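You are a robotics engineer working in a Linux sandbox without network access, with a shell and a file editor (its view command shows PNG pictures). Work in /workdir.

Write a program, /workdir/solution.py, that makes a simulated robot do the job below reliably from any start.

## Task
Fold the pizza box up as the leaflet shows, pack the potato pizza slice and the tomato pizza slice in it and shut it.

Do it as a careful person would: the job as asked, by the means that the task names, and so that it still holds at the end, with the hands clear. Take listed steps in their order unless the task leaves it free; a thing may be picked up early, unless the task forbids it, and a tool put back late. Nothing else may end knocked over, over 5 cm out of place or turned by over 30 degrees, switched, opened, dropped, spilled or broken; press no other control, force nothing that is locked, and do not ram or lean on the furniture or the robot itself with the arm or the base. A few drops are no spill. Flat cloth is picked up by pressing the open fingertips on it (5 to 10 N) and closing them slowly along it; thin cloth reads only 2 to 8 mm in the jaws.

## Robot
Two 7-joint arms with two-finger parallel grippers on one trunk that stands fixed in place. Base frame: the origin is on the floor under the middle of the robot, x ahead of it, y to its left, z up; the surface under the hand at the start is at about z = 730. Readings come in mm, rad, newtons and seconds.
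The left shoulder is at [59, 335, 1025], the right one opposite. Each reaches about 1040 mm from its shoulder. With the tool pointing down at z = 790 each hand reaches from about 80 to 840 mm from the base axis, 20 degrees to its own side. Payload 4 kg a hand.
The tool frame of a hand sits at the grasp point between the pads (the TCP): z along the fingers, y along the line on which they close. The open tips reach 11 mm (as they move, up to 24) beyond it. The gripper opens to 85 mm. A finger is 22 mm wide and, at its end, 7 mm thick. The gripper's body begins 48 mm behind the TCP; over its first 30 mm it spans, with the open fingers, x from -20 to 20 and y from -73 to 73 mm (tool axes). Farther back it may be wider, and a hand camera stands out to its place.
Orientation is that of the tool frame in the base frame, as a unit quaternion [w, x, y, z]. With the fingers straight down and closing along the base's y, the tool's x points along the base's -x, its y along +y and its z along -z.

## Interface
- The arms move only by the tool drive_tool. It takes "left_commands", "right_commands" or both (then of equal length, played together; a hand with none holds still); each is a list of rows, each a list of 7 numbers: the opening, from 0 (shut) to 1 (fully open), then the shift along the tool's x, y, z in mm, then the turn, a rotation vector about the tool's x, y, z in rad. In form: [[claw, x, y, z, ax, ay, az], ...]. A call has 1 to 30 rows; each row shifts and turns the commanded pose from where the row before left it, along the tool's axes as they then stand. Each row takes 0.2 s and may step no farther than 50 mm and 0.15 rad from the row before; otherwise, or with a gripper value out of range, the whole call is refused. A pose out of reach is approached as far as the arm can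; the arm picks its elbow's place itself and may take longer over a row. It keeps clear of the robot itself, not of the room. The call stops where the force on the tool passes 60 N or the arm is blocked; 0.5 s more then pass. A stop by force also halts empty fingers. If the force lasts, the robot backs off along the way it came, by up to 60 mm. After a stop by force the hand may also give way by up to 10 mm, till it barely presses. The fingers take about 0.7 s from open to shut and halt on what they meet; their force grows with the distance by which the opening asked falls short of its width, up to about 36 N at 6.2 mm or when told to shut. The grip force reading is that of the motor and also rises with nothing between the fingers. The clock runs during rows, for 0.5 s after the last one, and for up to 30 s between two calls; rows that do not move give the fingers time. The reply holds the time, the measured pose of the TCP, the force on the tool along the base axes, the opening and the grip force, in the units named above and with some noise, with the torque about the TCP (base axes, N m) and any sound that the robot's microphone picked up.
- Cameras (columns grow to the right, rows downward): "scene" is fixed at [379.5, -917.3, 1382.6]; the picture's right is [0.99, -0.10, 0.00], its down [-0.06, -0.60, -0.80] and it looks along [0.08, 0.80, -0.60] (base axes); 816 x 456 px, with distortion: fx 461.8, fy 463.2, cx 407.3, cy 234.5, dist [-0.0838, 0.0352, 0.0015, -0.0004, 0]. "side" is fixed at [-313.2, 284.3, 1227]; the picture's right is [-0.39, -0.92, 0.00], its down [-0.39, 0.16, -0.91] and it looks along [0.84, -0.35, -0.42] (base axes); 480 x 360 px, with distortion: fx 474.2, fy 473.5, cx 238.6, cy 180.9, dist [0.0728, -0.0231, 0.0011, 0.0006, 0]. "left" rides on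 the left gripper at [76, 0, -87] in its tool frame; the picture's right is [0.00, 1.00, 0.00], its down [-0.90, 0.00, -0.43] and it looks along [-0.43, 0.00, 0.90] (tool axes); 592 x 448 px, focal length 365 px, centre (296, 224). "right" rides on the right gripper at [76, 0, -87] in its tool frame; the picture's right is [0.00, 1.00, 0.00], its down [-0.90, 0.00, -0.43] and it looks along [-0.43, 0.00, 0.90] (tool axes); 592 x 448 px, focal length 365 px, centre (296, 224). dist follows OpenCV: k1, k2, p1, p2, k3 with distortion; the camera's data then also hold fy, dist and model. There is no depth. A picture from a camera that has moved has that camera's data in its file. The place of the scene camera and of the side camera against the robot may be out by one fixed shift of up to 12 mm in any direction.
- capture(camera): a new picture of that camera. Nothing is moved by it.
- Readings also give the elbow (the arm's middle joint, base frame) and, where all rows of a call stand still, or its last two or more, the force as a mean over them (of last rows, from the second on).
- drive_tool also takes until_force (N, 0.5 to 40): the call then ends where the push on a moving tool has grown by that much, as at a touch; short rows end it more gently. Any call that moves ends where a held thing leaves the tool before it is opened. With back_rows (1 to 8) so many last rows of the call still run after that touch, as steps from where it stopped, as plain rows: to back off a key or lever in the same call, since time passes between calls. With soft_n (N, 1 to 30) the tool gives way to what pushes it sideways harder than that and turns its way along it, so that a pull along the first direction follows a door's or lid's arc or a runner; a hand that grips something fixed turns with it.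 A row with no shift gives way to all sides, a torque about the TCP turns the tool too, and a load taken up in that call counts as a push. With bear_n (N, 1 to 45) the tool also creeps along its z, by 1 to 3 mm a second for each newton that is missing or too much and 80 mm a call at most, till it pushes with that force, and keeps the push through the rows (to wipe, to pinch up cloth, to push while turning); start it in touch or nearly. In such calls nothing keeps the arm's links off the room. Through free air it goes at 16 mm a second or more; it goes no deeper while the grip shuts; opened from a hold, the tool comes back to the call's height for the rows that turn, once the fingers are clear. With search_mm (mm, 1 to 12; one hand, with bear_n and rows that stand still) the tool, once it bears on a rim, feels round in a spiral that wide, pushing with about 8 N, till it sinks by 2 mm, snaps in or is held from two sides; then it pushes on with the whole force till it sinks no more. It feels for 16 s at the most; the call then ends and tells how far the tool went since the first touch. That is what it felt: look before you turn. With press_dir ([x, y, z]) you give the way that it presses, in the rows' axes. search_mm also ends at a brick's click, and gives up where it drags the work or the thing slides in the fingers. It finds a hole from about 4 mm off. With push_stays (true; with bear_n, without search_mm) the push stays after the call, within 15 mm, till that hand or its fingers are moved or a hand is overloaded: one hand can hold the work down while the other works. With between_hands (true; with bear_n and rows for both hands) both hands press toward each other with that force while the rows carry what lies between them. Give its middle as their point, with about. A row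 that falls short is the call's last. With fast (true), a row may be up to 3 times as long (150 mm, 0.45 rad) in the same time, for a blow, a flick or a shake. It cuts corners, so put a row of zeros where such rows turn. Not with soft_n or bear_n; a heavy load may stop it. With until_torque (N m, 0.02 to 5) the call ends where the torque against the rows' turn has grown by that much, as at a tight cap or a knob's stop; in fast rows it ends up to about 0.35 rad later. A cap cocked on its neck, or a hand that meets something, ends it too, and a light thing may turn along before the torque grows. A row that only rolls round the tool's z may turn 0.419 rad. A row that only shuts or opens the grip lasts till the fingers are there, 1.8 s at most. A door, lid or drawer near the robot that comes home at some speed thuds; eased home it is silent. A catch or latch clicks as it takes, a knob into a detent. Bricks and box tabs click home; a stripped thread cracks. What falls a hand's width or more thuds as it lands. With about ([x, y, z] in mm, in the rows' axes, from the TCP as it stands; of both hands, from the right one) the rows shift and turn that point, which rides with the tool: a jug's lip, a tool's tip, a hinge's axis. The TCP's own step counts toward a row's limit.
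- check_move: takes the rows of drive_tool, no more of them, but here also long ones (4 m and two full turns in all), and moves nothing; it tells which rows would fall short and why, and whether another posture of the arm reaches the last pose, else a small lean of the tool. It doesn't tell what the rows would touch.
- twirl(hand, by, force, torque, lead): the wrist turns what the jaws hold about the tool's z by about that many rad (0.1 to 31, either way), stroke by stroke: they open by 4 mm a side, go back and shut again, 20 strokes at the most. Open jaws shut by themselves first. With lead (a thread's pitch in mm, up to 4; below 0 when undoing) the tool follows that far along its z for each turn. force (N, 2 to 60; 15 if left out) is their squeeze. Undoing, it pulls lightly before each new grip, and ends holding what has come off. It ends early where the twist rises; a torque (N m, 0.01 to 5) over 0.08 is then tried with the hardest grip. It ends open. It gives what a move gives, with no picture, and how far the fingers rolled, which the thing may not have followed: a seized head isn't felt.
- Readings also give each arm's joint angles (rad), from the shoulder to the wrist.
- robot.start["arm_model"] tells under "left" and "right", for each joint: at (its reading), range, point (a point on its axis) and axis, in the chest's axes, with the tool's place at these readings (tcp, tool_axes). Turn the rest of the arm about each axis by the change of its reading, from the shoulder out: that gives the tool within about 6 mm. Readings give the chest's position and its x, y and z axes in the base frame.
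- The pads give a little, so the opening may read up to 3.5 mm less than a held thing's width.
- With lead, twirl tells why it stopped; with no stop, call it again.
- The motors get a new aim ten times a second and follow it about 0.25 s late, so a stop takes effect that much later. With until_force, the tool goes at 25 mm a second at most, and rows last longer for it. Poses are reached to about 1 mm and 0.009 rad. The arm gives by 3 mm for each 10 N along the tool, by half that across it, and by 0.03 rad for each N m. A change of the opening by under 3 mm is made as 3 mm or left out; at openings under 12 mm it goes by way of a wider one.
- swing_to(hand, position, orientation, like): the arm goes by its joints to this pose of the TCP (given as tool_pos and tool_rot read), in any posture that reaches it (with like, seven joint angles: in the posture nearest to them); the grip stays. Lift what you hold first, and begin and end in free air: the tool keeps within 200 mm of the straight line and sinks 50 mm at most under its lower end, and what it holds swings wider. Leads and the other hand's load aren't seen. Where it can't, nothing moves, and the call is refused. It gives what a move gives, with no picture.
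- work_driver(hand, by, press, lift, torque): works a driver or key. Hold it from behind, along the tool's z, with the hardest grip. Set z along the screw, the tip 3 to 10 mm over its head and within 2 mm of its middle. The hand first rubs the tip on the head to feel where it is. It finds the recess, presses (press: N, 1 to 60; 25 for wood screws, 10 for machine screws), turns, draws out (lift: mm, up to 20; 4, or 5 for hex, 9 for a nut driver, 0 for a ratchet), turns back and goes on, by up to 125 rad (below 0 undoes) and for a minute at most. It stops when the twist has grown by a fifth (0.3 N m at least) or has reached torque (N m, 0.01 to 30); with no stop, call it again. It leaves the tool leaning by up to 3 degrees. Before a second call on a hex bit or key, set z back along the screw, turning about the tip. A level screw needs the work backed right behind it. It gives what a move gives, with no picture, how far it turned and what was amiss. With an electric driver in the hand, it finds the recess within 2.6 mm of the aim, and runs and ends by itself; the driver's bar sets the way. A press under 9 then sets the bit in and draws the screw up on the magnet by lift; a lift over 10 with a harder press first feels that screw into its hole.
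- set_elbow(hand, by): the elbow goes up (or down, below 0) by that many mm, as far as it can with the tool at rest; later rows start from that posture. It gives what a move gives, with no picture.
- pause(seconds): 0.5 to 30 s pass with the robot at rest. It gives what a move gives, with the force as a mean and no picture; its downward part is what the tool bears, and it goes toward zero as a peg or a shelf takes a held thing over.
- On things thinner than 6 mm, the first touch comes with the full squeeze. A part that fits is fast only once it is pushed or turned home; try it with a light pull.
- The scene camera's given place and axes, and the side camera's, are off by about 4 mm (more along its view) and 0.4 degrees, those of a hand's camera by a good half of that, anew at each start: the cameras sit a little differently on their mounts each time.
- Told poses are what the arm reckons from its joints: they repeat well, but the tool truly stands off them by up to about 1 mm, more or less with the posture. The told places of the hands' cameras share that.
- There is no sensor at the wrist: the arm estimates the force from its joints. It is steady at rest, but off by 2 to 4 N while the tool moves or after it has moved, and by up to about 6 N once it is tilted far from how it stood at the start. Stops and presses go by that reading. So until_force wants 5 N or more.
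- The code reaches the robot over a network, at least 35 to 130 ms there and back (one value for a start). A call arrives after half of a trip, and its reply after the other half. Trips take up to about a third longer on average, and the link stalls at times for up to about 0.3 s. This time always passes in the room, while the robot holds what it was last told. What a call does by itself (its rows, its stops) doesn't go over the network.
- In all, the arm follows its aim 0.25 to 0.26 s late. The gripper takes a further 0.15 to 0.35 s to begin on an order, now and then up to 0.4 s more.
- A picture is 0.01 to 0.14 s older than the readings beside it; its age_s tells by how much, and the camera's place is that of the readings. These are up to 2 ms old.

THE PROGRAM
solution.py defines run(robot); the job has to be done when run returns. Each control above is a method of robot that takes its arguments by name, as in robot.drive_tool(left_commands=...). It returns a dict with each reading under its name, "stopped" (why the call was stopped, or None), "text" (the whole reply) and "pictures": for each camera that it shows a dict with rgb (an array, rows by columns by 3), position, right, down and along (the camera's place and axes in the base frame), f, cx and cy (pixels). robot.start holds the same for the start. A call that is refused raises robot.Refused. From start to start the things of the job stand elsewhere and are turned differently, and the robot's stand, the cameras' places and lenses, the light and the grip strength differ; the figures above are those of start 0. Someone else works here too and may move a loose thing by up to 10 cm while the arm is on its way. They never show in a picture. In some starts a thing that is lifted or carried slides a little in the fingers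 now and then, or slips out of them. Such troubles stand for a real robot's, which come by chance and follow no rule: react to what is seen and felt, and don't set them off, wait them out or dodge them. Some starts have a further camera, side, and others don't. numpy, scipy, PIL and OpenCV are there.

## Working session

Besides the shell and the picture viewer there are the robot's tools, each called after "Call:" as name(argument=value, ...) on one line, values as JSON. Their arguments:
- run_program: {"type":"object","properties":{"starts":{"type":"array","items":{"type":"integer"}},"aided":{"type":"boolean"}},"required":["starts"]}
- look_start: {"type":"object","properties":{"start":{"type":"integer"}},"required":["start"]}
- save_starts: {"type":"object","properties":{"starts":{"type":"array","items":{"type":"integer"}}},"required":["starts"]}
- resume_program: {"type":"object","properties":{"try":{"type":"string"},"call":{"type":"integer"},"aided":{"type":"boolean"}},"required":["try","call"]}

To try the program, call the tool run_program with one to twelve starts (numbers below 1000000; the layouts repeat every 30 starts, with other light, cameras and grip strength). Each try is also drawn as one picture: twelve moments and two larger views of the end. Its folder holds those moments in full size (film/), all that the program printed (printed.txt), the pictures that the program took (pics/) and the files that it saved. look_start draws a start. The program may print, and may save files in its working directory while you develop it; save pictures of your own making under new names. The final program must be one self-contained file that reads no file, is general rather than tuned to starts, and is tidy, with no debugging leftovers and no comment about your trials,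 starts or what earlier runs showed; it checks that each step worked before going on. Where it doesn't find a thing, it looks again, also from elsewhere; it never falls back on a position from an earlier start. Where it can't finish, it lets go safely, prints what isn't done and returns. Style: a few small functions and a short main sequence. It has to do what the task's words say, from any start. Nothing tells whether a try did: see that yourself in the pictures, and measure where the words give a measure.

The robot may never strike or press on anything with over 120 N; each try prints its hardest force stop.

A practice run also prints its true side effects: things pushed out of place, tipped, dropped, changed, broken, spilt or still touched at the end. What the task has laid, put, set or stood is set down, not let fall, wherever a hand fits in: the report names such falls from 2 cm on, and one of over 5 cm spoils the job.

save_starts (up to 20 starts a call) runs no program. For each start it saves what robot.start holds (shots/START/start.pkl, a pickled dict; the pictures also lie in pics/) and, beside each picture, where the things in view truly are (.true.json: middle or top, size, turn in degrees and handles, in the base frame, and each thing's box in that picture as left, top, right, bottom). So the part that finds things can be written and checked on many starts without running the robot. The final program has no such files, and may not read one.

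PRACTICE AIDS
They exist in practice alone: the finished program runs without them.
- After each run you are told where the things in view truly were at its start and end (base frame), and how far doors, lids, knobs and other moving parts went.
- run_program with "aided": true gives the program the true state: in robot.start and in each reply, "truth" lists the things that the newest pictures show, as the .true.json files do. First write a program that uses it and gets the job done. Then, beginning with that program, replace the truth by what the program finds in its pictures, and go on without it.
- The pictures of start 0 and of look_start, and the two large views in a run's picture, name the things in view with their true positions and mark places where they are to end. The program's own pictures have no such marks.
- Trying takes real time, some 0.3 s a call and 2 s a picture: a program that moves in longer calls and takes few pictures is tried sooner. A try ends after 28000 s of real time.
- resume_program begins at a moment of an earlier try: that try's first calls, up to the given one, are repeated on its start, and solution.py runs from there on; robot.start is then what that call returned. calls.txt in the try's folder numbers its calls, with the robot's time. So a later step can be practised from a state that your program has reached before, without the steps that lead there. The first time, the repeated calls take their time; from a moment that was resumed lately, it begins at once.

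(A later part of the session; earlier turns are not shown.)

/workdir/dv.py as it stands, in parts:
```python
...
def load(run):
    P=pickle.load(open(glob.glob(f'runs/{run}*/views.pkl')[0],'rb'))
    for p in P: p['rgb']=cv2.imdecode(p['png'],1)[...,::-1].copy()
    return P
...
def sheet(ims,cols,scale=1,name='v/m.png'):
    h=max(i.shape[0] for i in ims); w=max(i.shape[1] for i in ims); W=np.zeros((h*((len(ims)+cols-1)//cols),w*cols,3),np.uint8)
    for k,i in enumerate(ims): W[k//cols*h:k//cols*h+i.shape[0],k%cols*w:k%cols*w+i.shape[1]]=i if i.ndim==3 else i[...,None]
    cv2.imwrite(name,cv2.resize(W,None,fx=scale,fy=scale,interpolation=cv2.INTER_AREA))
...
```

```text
truly, parts that move: pizza box back wall turns from 90 (shut) to 0 (open) degrees: -0 at the start, -1.9 to 90.5 on the way, 87.6 at the end; pizza box left side turns from 90 (shut) to 0 (open) degrees: 0 at the start, 0 to 142.3 on the way, 89.5 at the end; pizza box left back ear turns from 90 (shut) to 0 (open) degrees: 0 at the start, -15.3 to 161.4 on the way, 89.7 at the end; pizza box inner wall turns from 90 (shut) to 0 (open) degrees: 0 at the start, 0 to 151.6 on the way, 98.6 at the end; pizza box right side turns from 90 (shut) to 0 (open) degrees: 0 at the start, 0 to 141.6 on the way, 89.5 at the end; pizza box front wall turns from 90 (shut) to 0 (open) degrees: -0 at the start, -0.2 to 90.7 on the way, 89.6 at the end; pizza box right back ear turns from 90 (shut) to 0 (open) degrees: 0 at the start, -14 to 160.9 on the way, 89.7 at the end; pizza box left front ear turns from 90 (shut) to 0 (open) degrees: -0 at the start, -15.3 to 160.5 on the way, 89.6 at the end

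start 66: the program ran to its end; ended at 621 s after 283 calls; force stops 0; side effects: none; picture: runs/069_start66/film.png
truly, at the start (base frame, mm): pizza box middle [377.0, -134.0, 731.0], turned 169.0 degrees; potato pizza slice middle [356.0, 158.0, 754.0], turned 47.0 degrees; pizza box inside top [377.0, -135.0, 733.0], turned 169.0 degrees; tomato pizza slice middle [420.0, 221.0, 754.0], turned 42.0 degrees; small serving board middle [388.0, 190.0, 736.0], turned 45.0 degrees; pizza box left side middle [487.0, -154.0, 731.0], turned to 0.0 degrees (shut 90.0, open 0.0); pizza box inner wall middle [409.0, 37.0, 731.0], turned to 0.0 degrees (shut 90.0, open 0.0); pizza box left front ear middle [508.0, -39.0, 731.0], turned to -0.0 degrees (shut 90.0, open 0.0); pizza box front wall middle [399.0, -19.0, 731.0], turned to -0.0 degrees (shut 90.0, open 0.0); pizza box leaflet middle [698.0, -151.0, 863.0], turned -83.0 degrees; pizza box wall top middle [404.0, 9.0, 731.0], turned to -0.0 degrees (shut 90.0, open 0.0); pizza box left back ear middle [465.0, -268.0, 731.0], turned to 0.0 degrees (shut 90.0, open 0.0); pizza box back wall middle [355.0, -248.0, 731.0], turned to -0.0 degrees (shut 90.0, open 0.0); pizza box right side middle [267.0, -113.0, 731.0], turned to 0.0 degrees (shut 90.0, open 0.0); pizza box right front ear middle [289.0, 3.0, 731.0], turned to -0.0 degrees (shut 90.0, open 0.0); pizza box right back ear middle [246.0, -227.0, 731.0], turned to 0.0 degrees (shut 90.0, open 0.0)
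truly, at the end (base frame, mm): pizza box middle [434.0, -213.0, 731.0], turned 174.0 degrees; potato pizza slice middle [400.0, -213.0, 745.0], turned 173.0 degrees; pizza box inside top [434.0, -215.0, 733.0], turned 174.0 degrees; tomato pizza slice middle [469.0, -221.0, 745.0], turned 174.0 degrees; pizza box wall top middle [444.0, -125.0, 782.0], turned to 87.3 degrees (shut 90.0, open 0.0); pizza box front wall middle [444.0, -122.0, 757.0], turned to 89.5 degrees (shut 90.0, open 0.0); pizza box inner wall middle [443.0, -129.0, 757.0], turned to 92.5 degrees (shut 90.0, open 0.0); pizza box lid flap middle [443.0, -133.0, 755.0], turned to 84.7 degrees (shut 90.0, open 0.0); pizza box left front ear middle [501.0, -132.0, 757.0], turned to 89.6 degrees (shut 90.0, open 0.0); pizza box right front ear middle [386.0, -119.0, 757.0], turned to 89.6 degrees (shut 90.0, open 0.0); pizza box lid middle [433.0, -220.0, 779.0], turned to 94.3 degrees (shut 90.0, open 0.0); pizza box left lid wing middle [516.0, -227.0, 759.0], turned to 87.9 degrees (shut 90.0, open 0.0); pizza box right lid wing middle [351.0, -209.0, 759.0], turned to 87.9 degrees (shut 90.0, open 0.0); pizza box left side middle [520.0, -223.0, 757.0], turned to 89.6 degrees (shut 90.0, open 0.0); pizza box right side middle [348.0, -204.0, 757.0], turned to 89.6 degrees (shut 90.0, open 0.0); pizza box back wall middle [424.0, -306.0, 757.0], turned to 87.6 degrees (shut 90.0, open 0.0)
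truly, parts that move: pizza box left side turns from 90 (shut) to 0 (open) degrees: 0 at the start, 0 to 142.6 on the way, 89.6 at the end; pizza box inner wall turns from 90 (shut) to 0 (open) degrees: 0 at the start, 0 to 150.7 on the way, 92.5 at the end; pizza box left front ear turns from 90 (shut) to 0 (open) degrees: -0 at the start, -16.7 to 159.8 on the way, 89.6 at the end; pizza box front wall turns from 90 (shut) to 0 (open) degrees: -0 at the start, -0.3 to 91.3 on the way, 89.5 at the end; pizza box wall top turns from 90 (shut) to 0 (open) degrees: -0 at the start, -1 to 90.6 on the way, 87.3 at the end; pizza box left back ear turns from 90 (shut) to 0 (open) degrees: 0 at the start, -16.7 to 161.8 on the way, 89.5 at the end; pizza box back wall turns from 90 (shut) to 0 (open) degrees: -0 at the start, -1.8 to 90.5 on the way, 87.6 at the end; pizza box right side turns from 90 (shut) to 0 (open) degrees: 0 at the start, 0 to 143.3 on the way, 89.6 at the end
```

```bash
cd /workdir; ./sm 069 | grep -v '^END' | sed -E 's/raise_s lift_wa pry lift_wa/side/g; s/<[0-9]+> //g; s/(f[01]\.[0-9]+):[-0-9,]+/\1/g' | cut -c1-600; sed -n '/from_near/,$p' runs/069_start81/log.txt | cut -c1-150 | head -90
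```

```text
## runs/069_start66 
sweeps slide slide side side fold_ea fold_ea crease_ lift_wa pry lift_wa crease_ raise_f roll_in seat_ta (click, click) slide raise_b pry raise_b fold_wi fold_wi fold_fl f0.73 pick f0.66 h0.69 h0.64 set_dow h0.59 f0.69 f1.03 pick f0.99 h0.79 h0.71 set_dow h0.61 f0.97 lower_l tuck_fl !h !h !h shut_li {0,-1,0 flap=68/85} 
## runs/069_start69 
sweeps slide sweeps slide slide side side side fold_ea fold_ea crease_ lift_wa pry lift_wa crease_ raise_f !h roll_in seat_ta (click, click) slide slide raise_b pry raise_b fold_wi fold_wi fold_fl f0.69 pick f0.53 h0.73 h0.55 set_dow h0.56 f0.62 f1.01 pick f0.99 h0.82 h0.66 set_dow h0.56 f0.94 lower_l tuck_fl shut_li 
## runs/069_start77 
sweeps slide slide side side fold_ea fold_ea crease_ lift_wa pry lift_wa crease_ raise_f roll_in seat_ta (click, click) slide slide raise_b pry raise_b fold_wi fold_wi J7 fold_fl f0.73 pick f0.61 h0.78 h0.72 set_dow h0.69 f0.64 f0.92 pick f0.89 !h h0.75 h0.76 set_dow h0.63 f0.91 lower_l tuck_fl !h shut_li 
## runs/069_start78 
sweeps slide slide side side fold_ea fold_ea crease_ lift_wa pry lift_wa crease_ raise_f roll_in seat_ta (click, click) slide slide raise_b pry raise_b fold_wi fold_wi fold_fl f0.75 pick f0.56 h0.77 h0.50 set_dow h0.56 f0.67 f1.02 pick f0.98 !h !h h0.79 h0.71 set_dow h0.63 f0.99 lower_l tuck_fl !h shut_li 
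## runs/069_start81 
sweeps slide slide side side fold_ea fold_ea crease_ lift_wa pry lift_wa crease_ raise_f roll_in seat_ta (click, click) slide slide raise_b pry raise_b fold_wi fold_wi fold_fl f0.62 pick f0.60 h0.74 h0.65 set_dow h0.70 f0.81 f0.89 pick f0.89 !h h0.79 h0.76 set_dow h0.74 f0.88 lower_l tuck_fl shut_li {1,-0,-1 flap=67/86} 
## runs/069_start83 
sweeps slide side side fold_ea fold_ea crease_ lift_wa pry lift_wa crease_ raise_f roll_in seat_ta (click, click) slide slide raise_b pry raise_b fold_wi fold_wi J7 fold_fl f0.76 pick f0.58 !h h0.79 h0.56 set_dow h0.57 f0.69 f0.97 pick f0.94 h0.82 h0.74 set_dow h0.64 f0.87 lower_l tuck_fl shut_li {0,-0,-0 flap=67/84} 
## runs/069_start84 
sweeps slide slide side side side fold_ea fold_ea crease_ lift_wa pry lift_wa crease_ raise_f roll_in !h seat_ta (click, click) slide slide raise_b pry raise_b fold_wi fold_wi fold_fl f0.77 pick f0.66 h0.68 h0.63 set_dow h0.59 f0.66 f0.91 pick f0.97 h0.79 h0.77 set_dow h0.74 f1.00 lower_l tuck_fl !h shut_li {0,0,0 flap=68/85} 
## runs/069_start85 
sweeps slide side side fold_ea fold_ea crease_ lift_wa pry lift_wa crease_ raise_f roll_in seat_ta (click, click) raise_b pry raise_b fold_wi fold_wi fold_fl f0.79 pick f0.68 h0.62 h0.62 set_dow h0.60 f0.78 f0.96 pick f1.01 h0.72 h0.72 set_dow h0.54 f0.96 lower_l tuck_fl shut_li !h 
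## runs/069_start86 
sweeps slide slide side side fold_ea fold_ea crease_ lift_wa pry lift_wa crease_ raise_f roll_in seat_ta (click, click) slide slide raise_b pry raise_b fold_wi fold_wi fold_fl f0.83 pick f0.62 !h h0.70 h0.58 set_dow h0.59 f0.78 f0.76 pick f0.92 h0.78 !h h0.66:slid8 set_dow h0.58:slid10 f0.98 lower_l tuck_fl !h !h shut_li {0,-1,-0 lid=85/95 flap=68/85} 
## runs/069_start87 
sweeps slide slide side side fold_ea fold_ea crease_ lift_wa pry lift_wa crease_ raise_f roll_in seat_ta (click, click) slide slide raise_b pry raise_b fold_wi fold_wi J7 fold_fl f0.86 pick f0.65 h0.71 h0.60 set_dow h0.60 f0.76 f0.68 pick f0.93 h0.78 h0.72 set_dow h0.61 f0.93 lower_l tuck_fl !h !h !h shut_li sweeps {1,2,0 lid=83/94 flap=68/84} 
## runs/069_start88 
sweeps slide slide slide side side fold_ea fold_ea crease_ lift_wa pry lift_wa crease_ raise_f roll_in seat_ta (click, click) slide slide raise_b pry raise_b fold_wi fold_wi fold_fl f0.69 pick f0.65 !h !h h0.78 h0.69 set_dow h0.67 f0.69 f0.90 pick f0.86 !h !h h0.81 h0.75 set_dow h0.65 f0.93 lower_l tuck_fl shut_li 
## runs/069_start89 
sweeps slide slide side raise_s side fold_ea fold_ea crease_ lift_wa pry lift_wa crease_ raise_f roll_in seat_ta (click, click) slide slide slide raise_b pry raise_b fold_wi fold_wi fold_fl f0.76 pick f0.63 h0.79 h0.59 set_dow h0.63 f0.71 f1.01 pick f1.00 h0.84 h0.71 set_dow h0.61 f0.93 lower_l tuck_fl shut_li 
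[490] from_near:1 L(-171,-439,189) w67.7 | 1,-1,-0
== find pic 43 call 219 0.62 pot at 638,260,34,111 err 3,-2,-2,3
[498] pick:3 L(-171,-440,60) w67.7 | 1,-1,-0
== find pic 44 call 221 0.60 pot at 638,260,34,111 err 3,-2,-2,3
[502] pick:8 L(-170,-441,19) w67.7 | 1,-1,-0
[504] pick:10 L(-170,-440,19) w52.7 g0.2 | 1,-1,-0
[505] pick:10 L(-171,-440,19) w48.4 g2.1 | 1,-1,-0
[507] pick:10 L(-170,-440,19) w46.4 g3.0 | 1,-1,-0
[509] pick:12 L(-170,-440,75) w46.4 g2.6 | 1,-1,-0
== hold True 0.74 g2.6 slid 0 rel 2,0,-1 t0
[516] carry:4 L(34,4,74) w46.4 g3.2 | 1,-1,-0
== watch same
== hold True 0.65 g3.2 slid 0 rel 1,1,0 t0
[518] set_down:3 L(35,3,75) w46.4 g2.6 | 1,-1,-0
[520] set_down:6 L(35,3,32) w46.4 g2.9 | 1,-1,-0
== hold True 0.70 g2.9 slid 0 rel 1,1,-0 t0
[523] set_down:6 L(34,3,10) w46.1 g2.0 | 1,-1,-0
[526] set_down:12 L(35,4,130) w56.9 g0.1 | 1,-1,-0
[528] go_to_vie:10 L(1,-110,200) R(-0,200,370) | 1,-1,-0
== inspect call 239 pic 51 real 1139 at 447,-171,177 mis 0.003 err 1,-1,-0 :: front=90/90 top=85/81 inner=95/98 back=27/27 lid=16/15 flap=59/59 s+=89/
[530] from_near:1 L(34,3,190) w68.4 | 1,-1,-0
== find pic 52 call 241 0.81 pot at 409,-172,22,90 err 2,-1,-5,4
[539] from_near:1 L(-87,-412,189) w68.4 | 1,-1,-0
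== find pic 53 call 243 0.89 tom at 554,238,34,102 err 0,1,-2,-1
[546] pick:3 L(-88,-414,60) w68.4 | 1,-1,-0
== find pic 54 call 245 0.89 tom at 554,240,34,102 err -2,1,-2,-1
[551] pick:8 L(-87,-416,19) w68.4 | 1,-1,-0
[553] pick:10 L(-87,-416,20) w53.3 g0.0 | 1,-1,-0
[554] pick:10 L(-87,-416,19) w49.7 g0.7 | 1,-1,-0
   ! stopped in row 5 (left hand): the held thing left the tool
[557] pick:10 L(-88,-416,19) w46.1 g1.2 | 1,-1,-0
[559] pick:12 L(-87,-415,74) w46.1 g0.5 | 1,-1,-0
== hold True 0.79 g0.5 slid 0 rel -2,0,-0 t0
[565] carry:4 L(-33,2,70) e(2,-1,-4) F(0,1,-2) w46.1 g1.0 | 1,-1,-0
== watch same
== hold True 0.76 g1.0 slid 2 rel -3,-0,0 t1
[568] set_down:3 L(-36,3,74) w46.1 g0.9 | 1,-1,-0
[569] set_down:6 L(-35,4,34) w46.1 g0.7 | 1,-1,-0
== hold True 0.74 g0.7 slid 0 rel -3,0,0 t0
[572] set_down:6 L(-34,4,11) w46.1 g1.3 | 1,-1,-0
[575] set_down:12 L(-35,3,130) w57.2 g0.1 | 1,-1,-0
[577] go_to_vie:10 L(0,-110,200) R(0,200,370) | 1,-1,-0
== inspect call 264 pic 61 real 1258 at 447,-171,177 mis 0.003 err 1,-1,-0 :: front=90/90 top=85/81 inner=95/98 back=27/27 lid=15/15 flap=59/59 s+=89/
[579] from_near:1 L(-35,4,190) w68.4 | 1,-1,-0
== find pic 62 call 266 0.88 tom at 481,-180,22,87 err 1,1,-5,0
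[588] lower_lid:4 L(-1,-116,37) w40.3 g0.1 R(1,278,105) e(1,-2,-1) F(-1,-1,0) | 1,-1,-0
[590] lower_lid:7 L(-0,-103,38) w40.3 g0.1 R(0,265,122) | 1,0,-0
[598] lower_lid:9 R(-1,46,81) | 2,0,-0 e-+=90 e++=90 back=90 lid=59
[601] lower_lid:12 R(-1,68,58) w76.9 | 2,0,-0
[602] lower_lid:14 R(-1,66,55) e(-1,1,2) F(-2,-1,1) w74.0 | 2,0,-0 lid=63
[603] tuck_flap:12 L(0,-138,141) w40.3 g0.1 | 2,0,-0
[606] tuck_flap:13 L(0,-79,100) w40.3 g0.5 | 2,0,-0 back=86 lid=68 flap=99
[607] tuck_flap:16 L(0,-80,92) w40.3 g0.0 R(-1,66,54) e(-1,1,2) F(-2,2,1) w74.0 | 2,0,-0 lid=71
[608] tuck_flap:16 L(0,-83,85) w40.3 g0.0 R(-1,65,53) e(-1,1,3) F(-3,2,4) w72.7 | 2,0,-0 lid=73
[610] tuck_flap:16 L(-0,-84,76) w40.3 g0.0 R(-1,66,51) e(-1,2,2) F(-3,3,2) w72.4 | 1,1,-0 lid=77 flap=97
[611] tuck_flap:16 L(0,-87,66) w40.3 g0.1 R(-1,65,48) e(-1,3,2) F(-2,1,2) w64.8 | 2,-1,-0 lid=82 flap=102
[612] tuck_flap:16 L(0,-87,56) w40.3 g0.2 R(-1,64,47) w70.7 | 1,2,-0 lid=85 flap=95
[613] tuck_flap:16 L(0,-88,55) w40.3 g0.2 R(-1,64,46) e(-1,2,2) F(-1,3,3) w68.4 | 0,1,-0
[615] tuck_flap:17 L(0,-134,111) w40.3 g0.1 | 2,0,-0 flap=91
[617] shut_lid:5 L(0,-64,75) w40.3 g0.1 | 2,0,-0 lid=87
[619] shut_lid:6 L(-1,-65,53) e(-1,-0,2) F(-0,0,4) w40.3 g0.3 | 2,0,-0 lid=94 flap=86
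[621] shut_lid:8 R(-1,87,134) w79.9 | 2,0,-0
[623] shut_lid:9 L(0,-66,126) w40.3 g0.1 | 2,0,-0
[626] go_to_vie:10 L(-0,-109,200) R(1,201,370) | 2,0,-0
== inspect call 288 pic 64 real 1367 at 446,-171,178 mis 0.005 err 1,-0,-1 :: front=92/90 top=85/80 inner=95/99 back=89/88 lid=85/94 flap=67/86 s+=89/
END s-=90 s+=90 e--=90 e+-=90 e-+=90 e++=90 front=90 top=80 inner=99 back=88 lid=94 w-=88 w+=88 flap=86
```

```bash
cd /workdir && python3 - <<'E'
from dv import *
import re
P=load('069_start81')
for i in (42,43,44,45,47,48,51,53,54,55,57,58,61,63):
    for n in ('potato pizza slice','tomato pizza slice'):
        t=P[i]['truth'].get(n)
        if i in (42,63): print(i,t)
for d in sorted(glob.glob('runs/06[69]_*')):
    L_=open(d+'/log.txt').read()
    g=re.findall(r'pick:1[02] .* w(\S+) g(\S+)',L_); T=pickle.load(open(d+'/views.pkl','rb'))[-1]['truth']
    print(d[5:],' '.join(f'{a}/{b}' for a,b in g),[T[n]['size'] for n in ('potato pizza slice','tomato pizza slice')])
E
```

```text
42 {'name': 'potato pizza slice', 'centre': [639.0, 263.0, 754.0], 'size': [52.0, 130.0, 24.0], 'yaw': -162.0, 'tilt': 0, 'foot_top_z': [742.0, 766.0]}
42 {'name': 'tomato pizza slice', 'centre': [553.0, 238.0, 754.0], 'size': [52.0, 130.0, 24.0], 'yaw': -167.0, 'tilt': 0, 'foot_top_z': [742.0, 766.0]}
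63 {'name': 'potato pizza slice', 'centre': [411.0, -172.0, 745.0], 'size': [52.0, 130.0, 24.0], 'yaw': 176.0, 'tilt': 0, 'foot_top_z': [733.0, 757.0]}
63 {'name': 'tomato pizza slice', 'centre': [480.0, -180.0, 745.0], 'size': [52.0, 130.0, 24.0], 'yaw': 177.0, 'tilt': 0, 'foot_top_z': [733.0, 757.0]}
066_start62 53.2/0.1 49.8/0.8 45.2/3.4 45.2/3.4 53.6/0.0 49.8/0.7 45.2/3.5 44.8/3.4 [[52.0, 130.0, 24.0], [52.0, 130.0, 24.0]]
066_start65 53.1/0.7 49.6/0.8 45.5/2.6 45.5/2.0 53.6/0.0 49.9/0.9 45.2/3.2 45.2/2.8 [[52.0, 130.0, 24.0], [52.0, 130.0, 24.0]]
066_start69  [[52.0, 130.0, 24.0], [52.0, 130.0, 24.0]]
066_start71 53.2/0.1 49.6/1.4 46.8/0.9 46.8/0.8 53.6/0.1 49.2/0.9 46.0/2.1 46.0/2.7 [[52.0, 130.0, 24.0], [52.0, 130.0, 24.0]]
066_start75 53.3/0.1 49.9/1.1 46.1/3.0 46.1/2.0 52.8/0.0 49.2/1.6 46.1/2.2 46.1/2.0 [[52.0, 130.0, 24.0], [52.0, 130.0, 24.0]]
066_start76 52.8/0.1 48.0/1.6 46.1/2.7 46.1/2.3 53.1/0.1 49.6/0.5 46.7/2.4 46.7/1.9 [[52.0, 130.0, 24.0], [52.0, 130.0, 24.0]]
066_start77 53.6/0.0 50.0/0.5 46.4/2.9 46.4/2.7 52.9/0.0 49.0/1.2 46.1/3.1 46.1/2.5 [[52.0, 130.0, 24.0], [52.0, 130.0, 24.0]]
066_start78  [[52.0, 130.0, 24.0], [52.0, 130.0, 24.0]]
066_start79 53.1/0.0 49.3/1.3 45.1/2.6 45.1/3.0 53.8/0.1 48.6/0.9 46.1/3.2 46.1/2.8 [[52.0, 130.0, 24.0], [52.0, 130.0, 24.0]]
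066_start80 53.6/0.8 49.9/1.2 46.7/3.8 46.7/3.1 53.1/0.0 49.7/1.3 46.5/2.5 46.5/2.3 [[52.0, 130.0, 24.0], [52.0, 130.0, 24.0]]
066_start81  [[52.0, 130.0, 24.0], [52.0, 130.0, 24.0]]
066_start82 53.5/0.4 49.9/1.0 47.2/1.5 47.2/2.0 53.2/0.1 49.6/0.8 46.8/2.0 46.8/2.0 [[52.0, 130.0, 24.0], [52.0, 130.0, 24.0]]
069_start66 53.7/0.0 50.0/0.9 45.2/3.4 45.2/3.9 53.0/0.8 49.6/0.5 45.6/2.9 45.6/2.7 [[52.0, 130.0, 24.0], [52.0, 130.0, 24.0]]
069_start69 53.0/0.0 49.3/1.3 45.2/3.5 45.2/2.7 53.0/0.0 48.3/1.0 46.2/2.8 45.9/2.6 [[52.0, 130.0, 24.0], [52.0, 130.0, 24.0]]
069_start77 52.9/0.8 49.3/1.1 46.4/3.2 46.4/3.1 53.3/0.2 49.7/0.2 49.3/6.5 46.8/0.8 [[52.0, 130.0, 24.0], [52.0, 130.0, 24.0]]
069_start78 53.2/0.0 49.6/1.0 46.8/2.2 46.8/2.4 52.8/0.1 48.4/1.7 46.4/1.8 46.4/2.5 [[52.0, 130.0, 24.0], [52.0, 130.0, 24.0]]
069_start81 52.7/0.2 48.4/2.1 46.4/3.0 46.4/2.6 53.3/0.0 49.7/0.7 46.1/1.2 46.1/0.5 [[52.0, 130.0, 24.0], [52.0, 130.0, 24.0]]
069_start83 52.9/0.4 49.1/1.2 47.2/1.4 46.7/1.2 53.7/0.0 49.1/1.2 45.1/3.2 45.1/3.3 [[52.0, 130.0, 24.0], [52.0, 130.0, 24.0]]
069_start84 53.3/0.3 49.7/1.2 45.6/2.9 45.6/3.5 53.5/0.0 49.7/0.6 44.9/2.8 44.9/4.0 [[52.0, 130.0, 24.0], [52.0, 130.0, 24.0]]
069_start85 53.4/0.2 49.9/0.9 46.8/1.5 46.8/2.1 53.0/0.3 49.5/1.1 46.8/2.7 46.8/1.2 [[52.0, 130.0, 24.0], [52.0, 130.0, 24.0]]
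069_start86 52.7/0.0 49.9/0.7 45.9/2.2 45.9/2.4 53.6/0.0 49.9/0.9 45.9/2.6 45.9/2.5 [[52.0, 130.0, 24.0], [52.0, 130.0, 24.0]]
069_start87 52.9/0.0 49.6/1.0 46.8/1.9 46.8/1.9 53.2/0.0 50.1/1.6 46.5/2.3 45.9/2.3 [[52.0, 130.0, 24.0], [52.0, 130.0, 24.0]]
069_start88 52.9/0.1 50.4/0.8 46.7/1.6 46.7/1.1 53.1/0.1 49.7/1.2 46.5/1.9 46.5/1.8 [[52.0, 130.0, 24.0], [52.0, 130.0, 24.0]]
069_start89 53.5/0.0 50.2/0.8 46.9/2.4 46.9/1.5 53.1/0.0 49.5/1.3 46.5/2.4 46.5/2.6 [[52.0, 130.0, 24.0], [52.0, 130.0, 24.0]]
```

View /workdir/runs/069_start81/film.png

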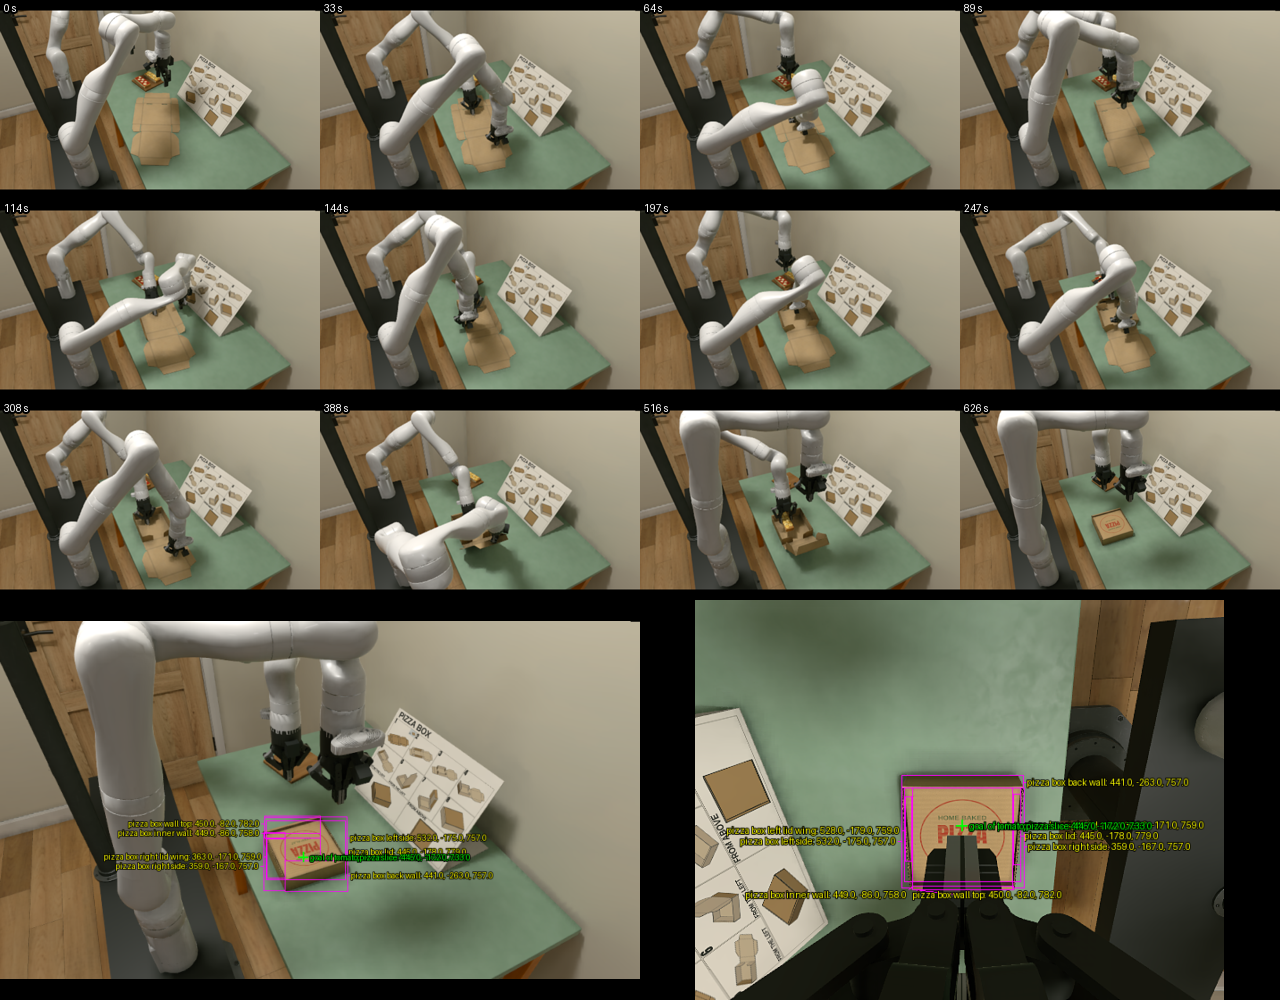

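```bash
cd /workdir && sed -n '219,266p' runs/069_start81/calls.txt | tr '\n' ';'; printf '\ndef run(robot):\n    print({k:v for k,v in robot.start.items() if "grip" in k}); robot.pause(seconds=0.5)\n' > x8.py; ./build x8.py
```

```text
219 490.2 s capture;220 497.5 s drive_tool;221 497.6 s capture;222 502.1 s drive_tool;223 503.7 s drive_tool;224 505.3 s drive_tool;225 507.2 s drive_tool;226 507.3 s capture;227 509.1 s drive_tool;228 509.2 s capture;229 515.6 s drive_tool;230 515.7 s capture;231 516.0 s capture;232 518.2 s drive_tool;233 520.0 s drive_tool;234 520.1 s capture;235 522.9 s drive_tool;236 526.1 s drive_tool;237 527.6 s drive_tool;238 527.7 s capture;239 527.9 s capture;240 530.0 s drive_tool;241 530.1 s capture;242 538.7 s drive_tool;243 538.7 s capture;244 546.4 s drive_tool;245 546.5 s capture;246 551.1 s drive_tool;247 552.7 s drive_tool;248 554.2 s drive_tool;249 556.4 s drive_tool;250 557.3 s drive_tool;251 557.4 s capture;252 559.1 s drive_tool;253 559.1 s capture;254 564.8 s drive_tool;255 564.9 s capture;256 565.2 s capture;257 567.8 s drive_tool;258 569.4 s drive_tool;259 569.5 s capture;260 572.4 s drive_tool;261 575.4 s drive_tool;262 577.3 s drive_tool;263 577.4 s capture;264 577.5 s capture;265 578.9 s drive_tool;266 579.0 s capture;1312 core.py
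```

Call:
resume_program(try="069_start81", call=248, aided=true)

```text
start 81: the program ran to its end; ended at 555 s after 1 calls; force stops 0; side effects: pizza slice is still touched; picture: runs/070_start81/film.png
truly, at the start (base frame, mm): pizza box middle [520.0, -71.0, 731.0], turned 154.0 degrees; potato pizza slice middle [639.0, 263.0, 754.0], turned -162.0 degrees; pizza box inside top [519.0, -73.0, 733.0], turned 154.0 degrees; tomato pizza slice middle [553.0, 238.0, 754.0], turned -167.0 degrees; pizza box left side middle [620.0, -120.0, 731.0], turned to 0.0 degrees (shut 90.0, open 0.0); pizza box back wall middle [469.0, -176.0, 731.0], turned to -0.0 degrees (shut 90.0, open 0.0); pizza box left back ear middle [569.0, -225.0, 731.0], turned to 0.0 degrees (shut 90.0, open 0.0); small serving board middle [596.0, 251.0, 736.0], turned -164.0 degrees; pizza box right side middle [420.0, -22.0, 731.0], turned to 0.0 degrees (shut 90.0, open 0.0); pizza box front wall middle [571.0, 34.0, 731.0], turned to -0.0 degrees (shut 90.0, open 0.0); pizza box right back ear middle [369.0, -127.0, 731.0], turned to 0.0 degrees (shut 90.0, open 0.0); pizza box left front ear middle [672.0, -15.0, 731.0], turned to -0.0 degrees (shut 90.0, open 0.0); pizza box wall top middle [584.0, 59.0, 731.0], turned to -0.0 degrees (shut 90.0, open 0.0); pizza box right front ear middle [472.0, 83.0, 731.0], turned to -0.0 degrees (shut 90.0, open 0.0); pizza box lid middle [420.0, -276.0, 731.0], turned to 0.0 degrees (shut 90.0, open 0.0); pizza box inner wall middle [596.0, 84.0, 731.0], turned to 0.0 degrees (shut 90.0, open 0.0)
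truly, at the end (base frame, mm): pizza box middle [446.0, -170.0, 731.0], turned 177.0 degrees; potato pizza slice middle [411.0, -171.0, 745.0], turned 176.0 degrees; pizza box inside top [446.0, -171.0, 733.0], turned 177.0 degrees; tomato pizza slice middle [554.0, 238.0, 754.0], turned -168.0 degrees; small serving board middle [596.0, 251.0, 736.0], turned -164.0 degrees; pizza box lid flap middle [434.0, -431.0, 890.0], turned to 59.4 degrees (shut 90.0, open 0.0); pizza box left lid wing middle [520.0, -364.0, 829.0], turned to 86.8 degrees (shut 90.0, open 0.0); pizza box right lid wing middle [354.0, -356.0, 829.0], turned to 86.8 degrees (shut 90.0, open 0.0); pizza box lid middle [437.0, -370.0, 812.0], turned to 14.6 degrees (shut 90.0, open 0.0); pizza box left front ear middle [508.0, -84.0, 757.0], turned to 89.6 degrees (shut 90.0, open 0.0); pizza box front wall middle [450.0, -78.0, 757.0], turned to 89.5 degrees (shut 90.0, open 0.0); pizza box wall top middle [450.0, -81.0, 782.0], turned to 80.7 degrees (shut 90.0, open 0.0); pizza box inner wall middle [450.0, -85.0, 758.0], turned to 98.4 degrees (shut 90.0, open 0.0); pizza box right front ear middle [392.0, -79.0, 757.0], turned to 89.7 degrees (shut 90.0, open 0.0); pizza box left back ear middle [501.0, -262.0, 757.0], turned to 87.0 degrees (shut 90.0, open 0.0); pizza box right back ear middle [383.0, -256.0, 757.0], turned to 88.1 degrees (shut 90.0, open 0.0)
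truly, parts that move: pizza box left side turns from 90 (shut) to 0 (open) degrees: 0 at the start, 0 to 142.3 on the way, 88.7 at the end; pizza box back wall turns from 90 (shut) to 0 (open) degrees: -0 at the start, -1.9 to 90.5 on the way, 27.1 at the end; pizza box left back ear turns from 90 (shut) to 0 (open) degrees: 0 at the start, -15.4 to 162.9 on the way, 87 at the end; pizza box right side turns from 90 (shut) to 0 (open) degrees: 0 at the start, 0 to 140 on the way, 88.7 at the end; pizza box front wall turns from 90 (shut) to 0 (open) degrees: -0 at the start, -0.2 to 90.7 on the way, 89.5 at the end; pizza box right back ear turns from 90 (shut) to 0 (open) degrees: 0 at the start, -10.8 to 161.7 on the way, 88.1 at the end; pizza box left front ear turns from 90 (shut) to 0 (open) degrees: -0 at the start, -15.4 to 160.5 on the way, 89.6 at the end; pizza box wall top turns from 90 (shut) to 0 (open) degrees: -0 at the start, -0.5 to 82.8 on the way, 80.7 at the end
{'left_grip_width': 49.7, 'left_gripper_force': 1.0, 'right_grip_width': 0.0, 'right_gripper_force': 28.2}
```

Call:
resume_program(try="069_start81", call=249, aided=true)

```text
start 81: the program ran to its end; ended at 558 s after 1 calls; force stops 0; side effects: pizza slice broken; pizza slice is still touched; picture: runs/071_start81/film.png
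truly, at the start (base frame, mm): pizza box middle [520.0, -71.0, 731.0], turned 154.0 degrees; potato pizza slice middle [639.0, 263.0, 754.0], turned -162.0 degrees; pizza box inside top [519.0, -73.0, 733.0], turned 154.0 degrees; tomato pizza slice middle [553.0, 238.0, 754.0], turned -167.0 degrees; pizza box left side middle [620.0, -120.0, 731.0], turned to 0.0 degrees (shut 90.0, open 0.0); pizza box back wall middle [469.0, -176.0, 731.0], turned to -0.0 degrees (shut 90.0, open 0.0); pizza box left back ear middle [569.0, -225.0, 731.0], turned to 0.0 degrees (shut 90.0, open 0.0); small serving board middle [596.0, 251.0, 736.0], turned -164.0 degrees; pizza box right side middle [420.0, -22.0, 731.0], turned to 0.0 degrees (shut 90.0, open 0.0); pizza box front wall middle [571.0, 34.0, 731.0], turned to -0.0 degrees (shut 90.0, open 0.0); pizza box right back ear middle [369.0, -127.0, 731.0], turned to 0.0 degrees (shut 90.0, open 0.0); pizza box left front ear middle [672.0, -15.0, 731.0], turned to -0.0 degrees (shut 90.0, open 0.0); pizza box wall top middle [584.0, 59.0, 731.0], turned to -0.0 degrees (shut 90.0, open 0.0); pizza box right front ear middle [472.0, 83.0, 731.0], turned to -0.0 degrees (shut 90.0, open 0.0); pizza box lid middle [420.0, -276.0, 731.0], turned to 0.0 degrees (shut 90.0, open 0.0); pizza box inner wall middle [596.0, 84.0, 731.0], turned to 0.0 degrees (shut 90.0, open 0.0)
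truly, at the end (base frame, mm): pizza box middle [446.0, -170.0, 731.0], turned 177.0 degrees; potato pizza slice middle [411.0, -171.0, 745.0], turned 176.0 degrees; pizza box inside top [446.0, -171.0, 733.0], turned 177.0 degrees; tomato pizza slice middle [554.0, 238.0, 754.0], turned -168.0 degrees; small serving board middle [596.0, 251.0, 736.0], turned -164.0 degrees; pizza box lid flap middle [434.0, -431.0, 890.0], turned to 59.4 degrees (shut 90.0, open 0.0); pizza box left lid wing middle [520.0, -364.0, 829.0], turned to 86.8 degrees (shut 90.0, open 0.0); pizza box right lid wing middle [354.0, -356.0, 829.0], turned to 86.8 degrees (shut 90.0, open 0.0); pizza box lid middle [437.0, -370.0, 812.0], turned to 14.6 degrees (shut 90.0, open 0.0); pizza box left front ear middle [508.0, -84.0, 757.0], turned to 89.6 degrees (shut 90.0, open 0.0); pizza box front wall middle [450.0, -78.0, 757.0], turned to 89.5 degrees (shut 90.0, open 0.0); pizza box wall top middle [450.0, -81.0, 782.0], turned to 80.7 degrees (shut 90.0, open 0.0); pizza box inner wall middle [450.0, -85.0, 758.0], turned to 98.4 degrees (shut 90.0, open 0.0); pizza box right front ear middle [392.0, -79.0, 757.0], turned to 89.7 degrees (shut 90.0, open 0.0); pizza box left back ear middle [501.0, -262.0, 757.0], turned to 87.0 degrees (shut 90.0, open 0.0); pizza box right back ear middle [383.0, -256.0, 757.0], turned to 88.1 degrees (shut 90.0, open 0.0)
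truly, parts that move: pizza box left side turns from 90 (shut) to 0 (open) degrees: 0 at the start, 0 to 0 on the way, 0 at the end; pizza box back wall turns from 90 (shut) to 0 (open) degrees: -0 at the start, -0 to -0 on the way, -0 at the end; pizza box left back ear turns from 90 (shut) to 0 (open) degrees: 0 at the start, 0 to 87 on the way, 87 at the end; pizza box right side turns from 90 (shut) to 0 (open) degrees: 0 at the start, 0 to 0 on the way, 0 at the end; pizza box front wall turns from 90 (shut) to 0 (open) degrees: -0 at the start, -0 to 89.5 on the way, 89.5 at the end; pizza box right back ear turns from 90 (shut) to 0 (open) degrees: 0 at the start, 0 to 88.1 on the way, 88.1 at the end; pizza box left front ear turns from 90 (shut) to 0 (open) degrees: -0 at the start, -0 to 89.6 on the way, 89.6 at the end; pizza box wall top turns from 90 (shut) to 0 (open) degrees: -0 at the start, -0 to 80.7 on the way, 80.7 at the end
{'left_grip_width': 46.4, 'left_gripper_force': 1.5, 'right_grip_width': 0.0, 'right_gripper_force': 28.2}
```

```bash
cd /workdir && for d in runs/06[569]_*; do awk -v d=$d '/pick:8/{p=1} /hold/{p=0} p&&/left the tool/{print d, $0; getline n; print "      ",n}' $d/log.txt; done | sed -E 's/\(left hand\): the held thing left the tool//; s/L\([-0-9,]+\)//; s/\|.*//' | paste - - | cut -c1-150; python3 - <<'E'
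import re
s=open('/workdir/runs/069_start81/calls.txt').read()
E
grep -rn "3 mm" /workdir/start0/* 2>/dev/null | head -3; ls /workdir/start0
```

```text
runs/065_start62    ! stopped in row 5 	       [46] pick:10  w50.2 g0.4 
runs/065_start62    ! stopped in row 3 	       [48] pick:10  w45.2 g3.8 
runs/065_start62    ! stopped in row 4 	       [51] pick:11  w46.7 g2.2 
runs/065_start62    ! stopped in row 5 	       [84] pick:10  w50.2 g0.6 
runs/065_start62    ! stopped in row 5 	       [87] pick:10  w45.6 g2.7 
runs/065_start62    ! stopped in row 5 	          ! stopped in row 1 
runs/065_start62    ! stopped in row 5 	       [157] pick:10  w49.8 g0.8 
runs/065_start65    ! stopped in row 5 	       [59] pick:10  w46.4 g1.2 
runs/065_start65    ! stopped in row 5 	       [100] pick:10  e(-4,0,8) F(-2,1,12) w51.6 g4.9 
runs/065_start65    ! stopped in row 4 	       [142] pick:11  w45.2 g0.1 
runs/065_start71    ! stopped in row 5 	       [63] pick:10  w46.8 g1.3 
runs/065_start71    ! stopped in row 3 	       [134] pick:11  w44.8 g2.0 
runs/065_start71    ! stopped in row 5 	       [168] pick:10  w46.4 g0.6 
runs/065_start75    ! stopped in row 5 	       [47] pick:10  w47.3 g0.7 
runs/065_start75    ! stopped in row 5 	       [88] pick:10  w47.3 g1.5 
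runs/065_start75    ! stopped in row 5 	       [124] pick:10  w49.9 g0.4 
runs/065_start75    ! stopped in row 5 	       [160] pick:10  w49.9 g0.4 
runs/065_start75    ! stopped in row 5 	       [163] pick:10  w46.8 g1.2 
runs/065_start76    ! stopped in row 11 	       [86] _run:10  w46.4 g2.6 
runs/065_start77    ! stopped in row 5 	       [44] pick:10  w50.0 g1.5 
runs/065_start78    ! stopped in row 5 	       [112] pick:10  w49.6 g1.1 
runs/065_start79    ! stopped in row 5 	       [78] pick:10  w41.9 g6.5 
runs/065_start79    ! stopped in row 5 	       [115] pick:10  w46.7 g1.3 
runs/066_start62    ! stopped in row 5 	       [543] pick:10  w49.8 g0.7 
runs/066_start65    ! stopped in row 5 	       [548] pick:10  w49.6 g0.8 
runs/066_start71    ! stopped in row 5 	       [533] pick:10  w46.8 g0.9 
runs/066_start75    ! stopped in row 5 	       [486] pick:10  w49.9 g1.1 
runs/066_start75    ! stopped in row 5 	       [488] pick:10  w46.1 g3.0 
runs/066_start75    ! stopped in row 5 	       [536] pick:10  w46.1 g2.2 
runs/069_start77    ! stopped in row 5 	       [548] pick:10  w49.3 g6.5 
runs/069_start78    ! stopped in row 5 	          ! stopped in row 1 
runs/069_start81    ! stopped in row 5 	       [557] pick:10  w46.1 g1.2 
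runs/069_start83    ! stopped in row 5 	       [509] pick:10  w47.2 g1.4 
runs/069_start86    ! stopped in row 5 	       [495] pick:10  w49.9 g0.7 
runs/069_start88    ! stopped in row 5 	       [521] pick:10  w50.4 g0.8 
runs/069_start88    ! stopped in row 5 	       [523] pick:10  w46.7 g1.6 
runs/069_start88    ! stopped in row 5 	          ! stopped in row 1 
pics
```

```bash
cd /workdir && python3 - <<'E'
from dv import *
P=load('069_start81'); Q=load('069_start89')
ims=[P[i]['rgb'][...,::-1] for i in (53,54,61)]+[Q[i]['rgb'][...,::-1] for i in (len(Q)-11,len(Q)-10,len(Q)-3)]
sheet(ims,3,0.85)
E
```

```text
(no output)
```

View /workdir/v/m.png

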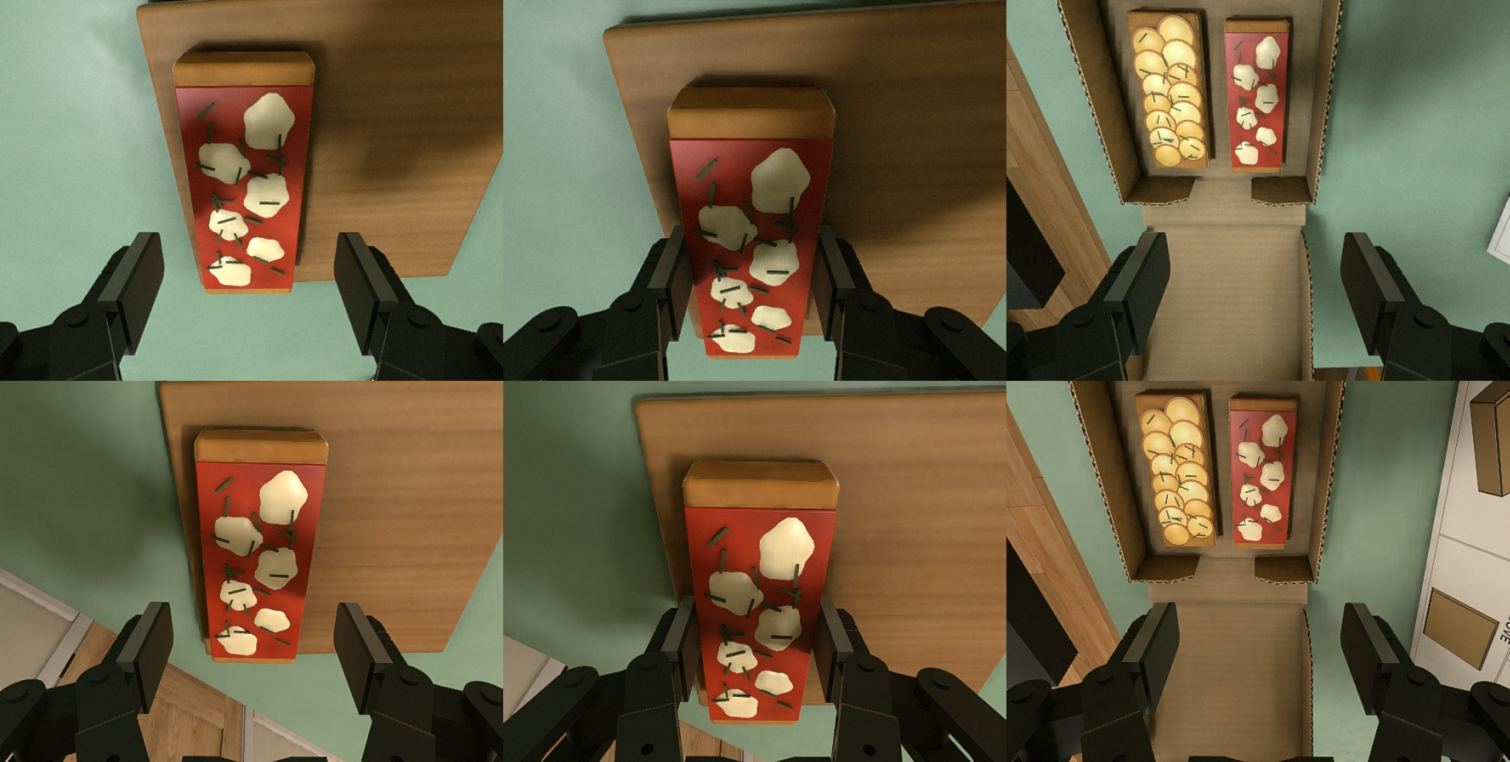

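```bash
cd /workdir && cat > x8.py <<'E'

def run(robot):
    def ask(w,n=1,dz=0.0):
        r=robot.drive_tool(left_commands=[[w/85,0,0,dz,0,0,0]]*n); return r
    f=lambda r:f"{r['left_grip_width']:.1f}/{r['left_gripper_force']:.1f}{'!' if r['stopped'] else ''}"
    for i in range(50):
        o=[f(ask(54.5,2)),f(ask(51,2))]
        t=robot.pause(seconds=0.5)['clock']
        r=ask(47.5,1,0.06*(-1)**i); o+=['|',f(r),f"{r['clock']-t:.2f}"]
        o+=[f(robot.pause(seconds=0.5)) for k in range(2)]
        print(*o,file=_LOG,flush=True)
E
./build x8.py
```

```text
1312 core.py
```

Call:
resume_program(try="069_start81", call=248)

```text
start 81: the program ran to its end; ended at 909 s after 300 calls; force stops 0; side effects: pizza slice is still touched; picture: runs/072_start81/film.png
truly, at the start (base frame, mm): pizza box middle [520.0, -71.0, 731.0], turned 154.0 degrees; potato pizza slice middle [639.0, 263.0, 754.0], turned -162.0 degrees; pizza box inside top [519.0, -73.0, 733.0], turned 154.0 degrees; tomato pizza slice middle [553.0, 238.0, 754.0], turned -167.0 degrees; pizza box left side middle [620.0, -120.0, 731.0], turned to 0.0 degrees (shut 90.0, open 0.0); pizza box back wall middle [469.0, -176.0, 731.0], turned to -0.0 degrees (shut 90.0, open 0.0); pizza box left back ear middle [569.0, -225.0, 731.0], turned to 0.0 degrees (shut 90.0, open 0.0); small serving board middle [596.0, 251.0, 736.0], turned -164.0 degrees; pizza box right side middle [420.0, -22.0, 731.0], turned to 0.0 degrees (shut 90.0, open 0.0); pizza box front wall middle [571.0, 34.0, 731.0], turned to -0.0 degrees (shut 90.0, open 0.0); pizza box right back ear middle [369.0, -127.0, 731.0], turned to 0.0 degrees (shut 90.0, open 0.0); pizza box left front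 ear middle [672.0, -15.0, 731.0], turned to -0.0 degrees (shut 90.0, open 0.0); pizza box wall top middle [584.0, 59.0, 731.0], turned to -0.0 degrees (shut 90.0, open 0.0); pizza box right front ear middle [472.0, 83.0, 731.0], turned to -0.0 degrees (shut 90.0, open 0.0); pizza box lid middle [420.0, -276.0, 731.0], turned to 0.0 degrees (shut 90.0, open 0.0); pizza box inner wall middle [596.0, 84.0, 731.0], turned to 0.0 degrees (shut 90.0, open 0.0)
truly, at the end (base frame, mm): pizza box middle [446.0, -170.0, 731.0], turned 177.0 degrees; potato pizza slice middle [411.0, -171.0, 745.0], turned 176.0 degrees; pizza box inside top [446.0, -171.0, 733.0], turned 177.0 degrees; tomato pizza slice middle [555.0, 234.0, 754.0], turned -168.0 degrees; small serving board middle [596.0, 250.0, 736.0], turned -164.0 degrees; pizza box lid flap middle [434.0, -431.0, 890.0], turned to 59.4 degrees (shut 90.0, open 0.0); pizza box left lid wing middle [520.0, -364.0, 829.0], turned to 86.8 degrees (shut 90.0, open 0.0); pizza box right lid wing middle [354.0, -356.0, 829.0], turned to 86.8 degrees (shut 90.0, open 0.0); pizza box lid middle [437.0, -370.0, 812.0], turned to 14.6 degrees (shut 90.0, open 0.0); pizza box left front ear middle [508.0, -84.0, 757.0], turned to 89.6 degrees (shut 90.0, open 0.0); pizza box front wall middle [450.0, -78.0, 757.0], turned to 89.5 degrees (shut 90.0, open 0.0); pizza box wall top middle [450.0, -81.0, 782.0], turned to 80.7 degrees (shut 90.0, open 0.0); pizza box inner wall middle [450.0, -85.0, 758.0], turned to 98.4 degrees (shut 90.0, open 0.0); pizza box right front ear middle [392.0, -79.0, 757.0], turned to 89.7 degrees (shut 90.0, open 0.0); pizza box left back ear middle [501.0, -262.0, 757.0], turned to 87.0 degrees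 (shut 90.0, open 0.0); pizza box right back ear middle [383.0, -256.0, 757.0], turned to 88.1 degrees (shut 90.0, open 0.0)
truly, parts that move: pizza box left side turns from 90 (shut) to 0 (open) degrees: 0 at the start, 0 to 0 on the way, 0 at the end; pizza box back wall turns from 90 (shut) to 0 (open) degrees: -0 at the start, -0 to -0 on the way, -0 at the end; pizza box left back ear turns from 90 (shut) to 0 (open) degrees: 0 at the start, 0 to 87 on the way, 87 at the end; pizza box right side turns from 90 (shut) to 0 (open) degrees: 0 at the start, 0 to 0 on the way, 0 at the end; pizza box front wall turns from 90 (shut) to 0 (open) degrees: -0 at the start, -0 to 89.5 on the way, 89.5 at the end; pizza box right back ear turns from 90 (shut) to 0 (open) degrees: 0 at the start, 0 to 88.1 on the way, 88.1 at the end; pizza box left front ear turns from 90 (shut) to 0 (open) degrees: -0 at the start, -0 to 89.6 on the way, 89.6 at the end; pizza box wall top turns from 90 (shut) to 0 (open) degrees: -0 at the start, -0 to 80.7 on the way, 80.7 at the end
```

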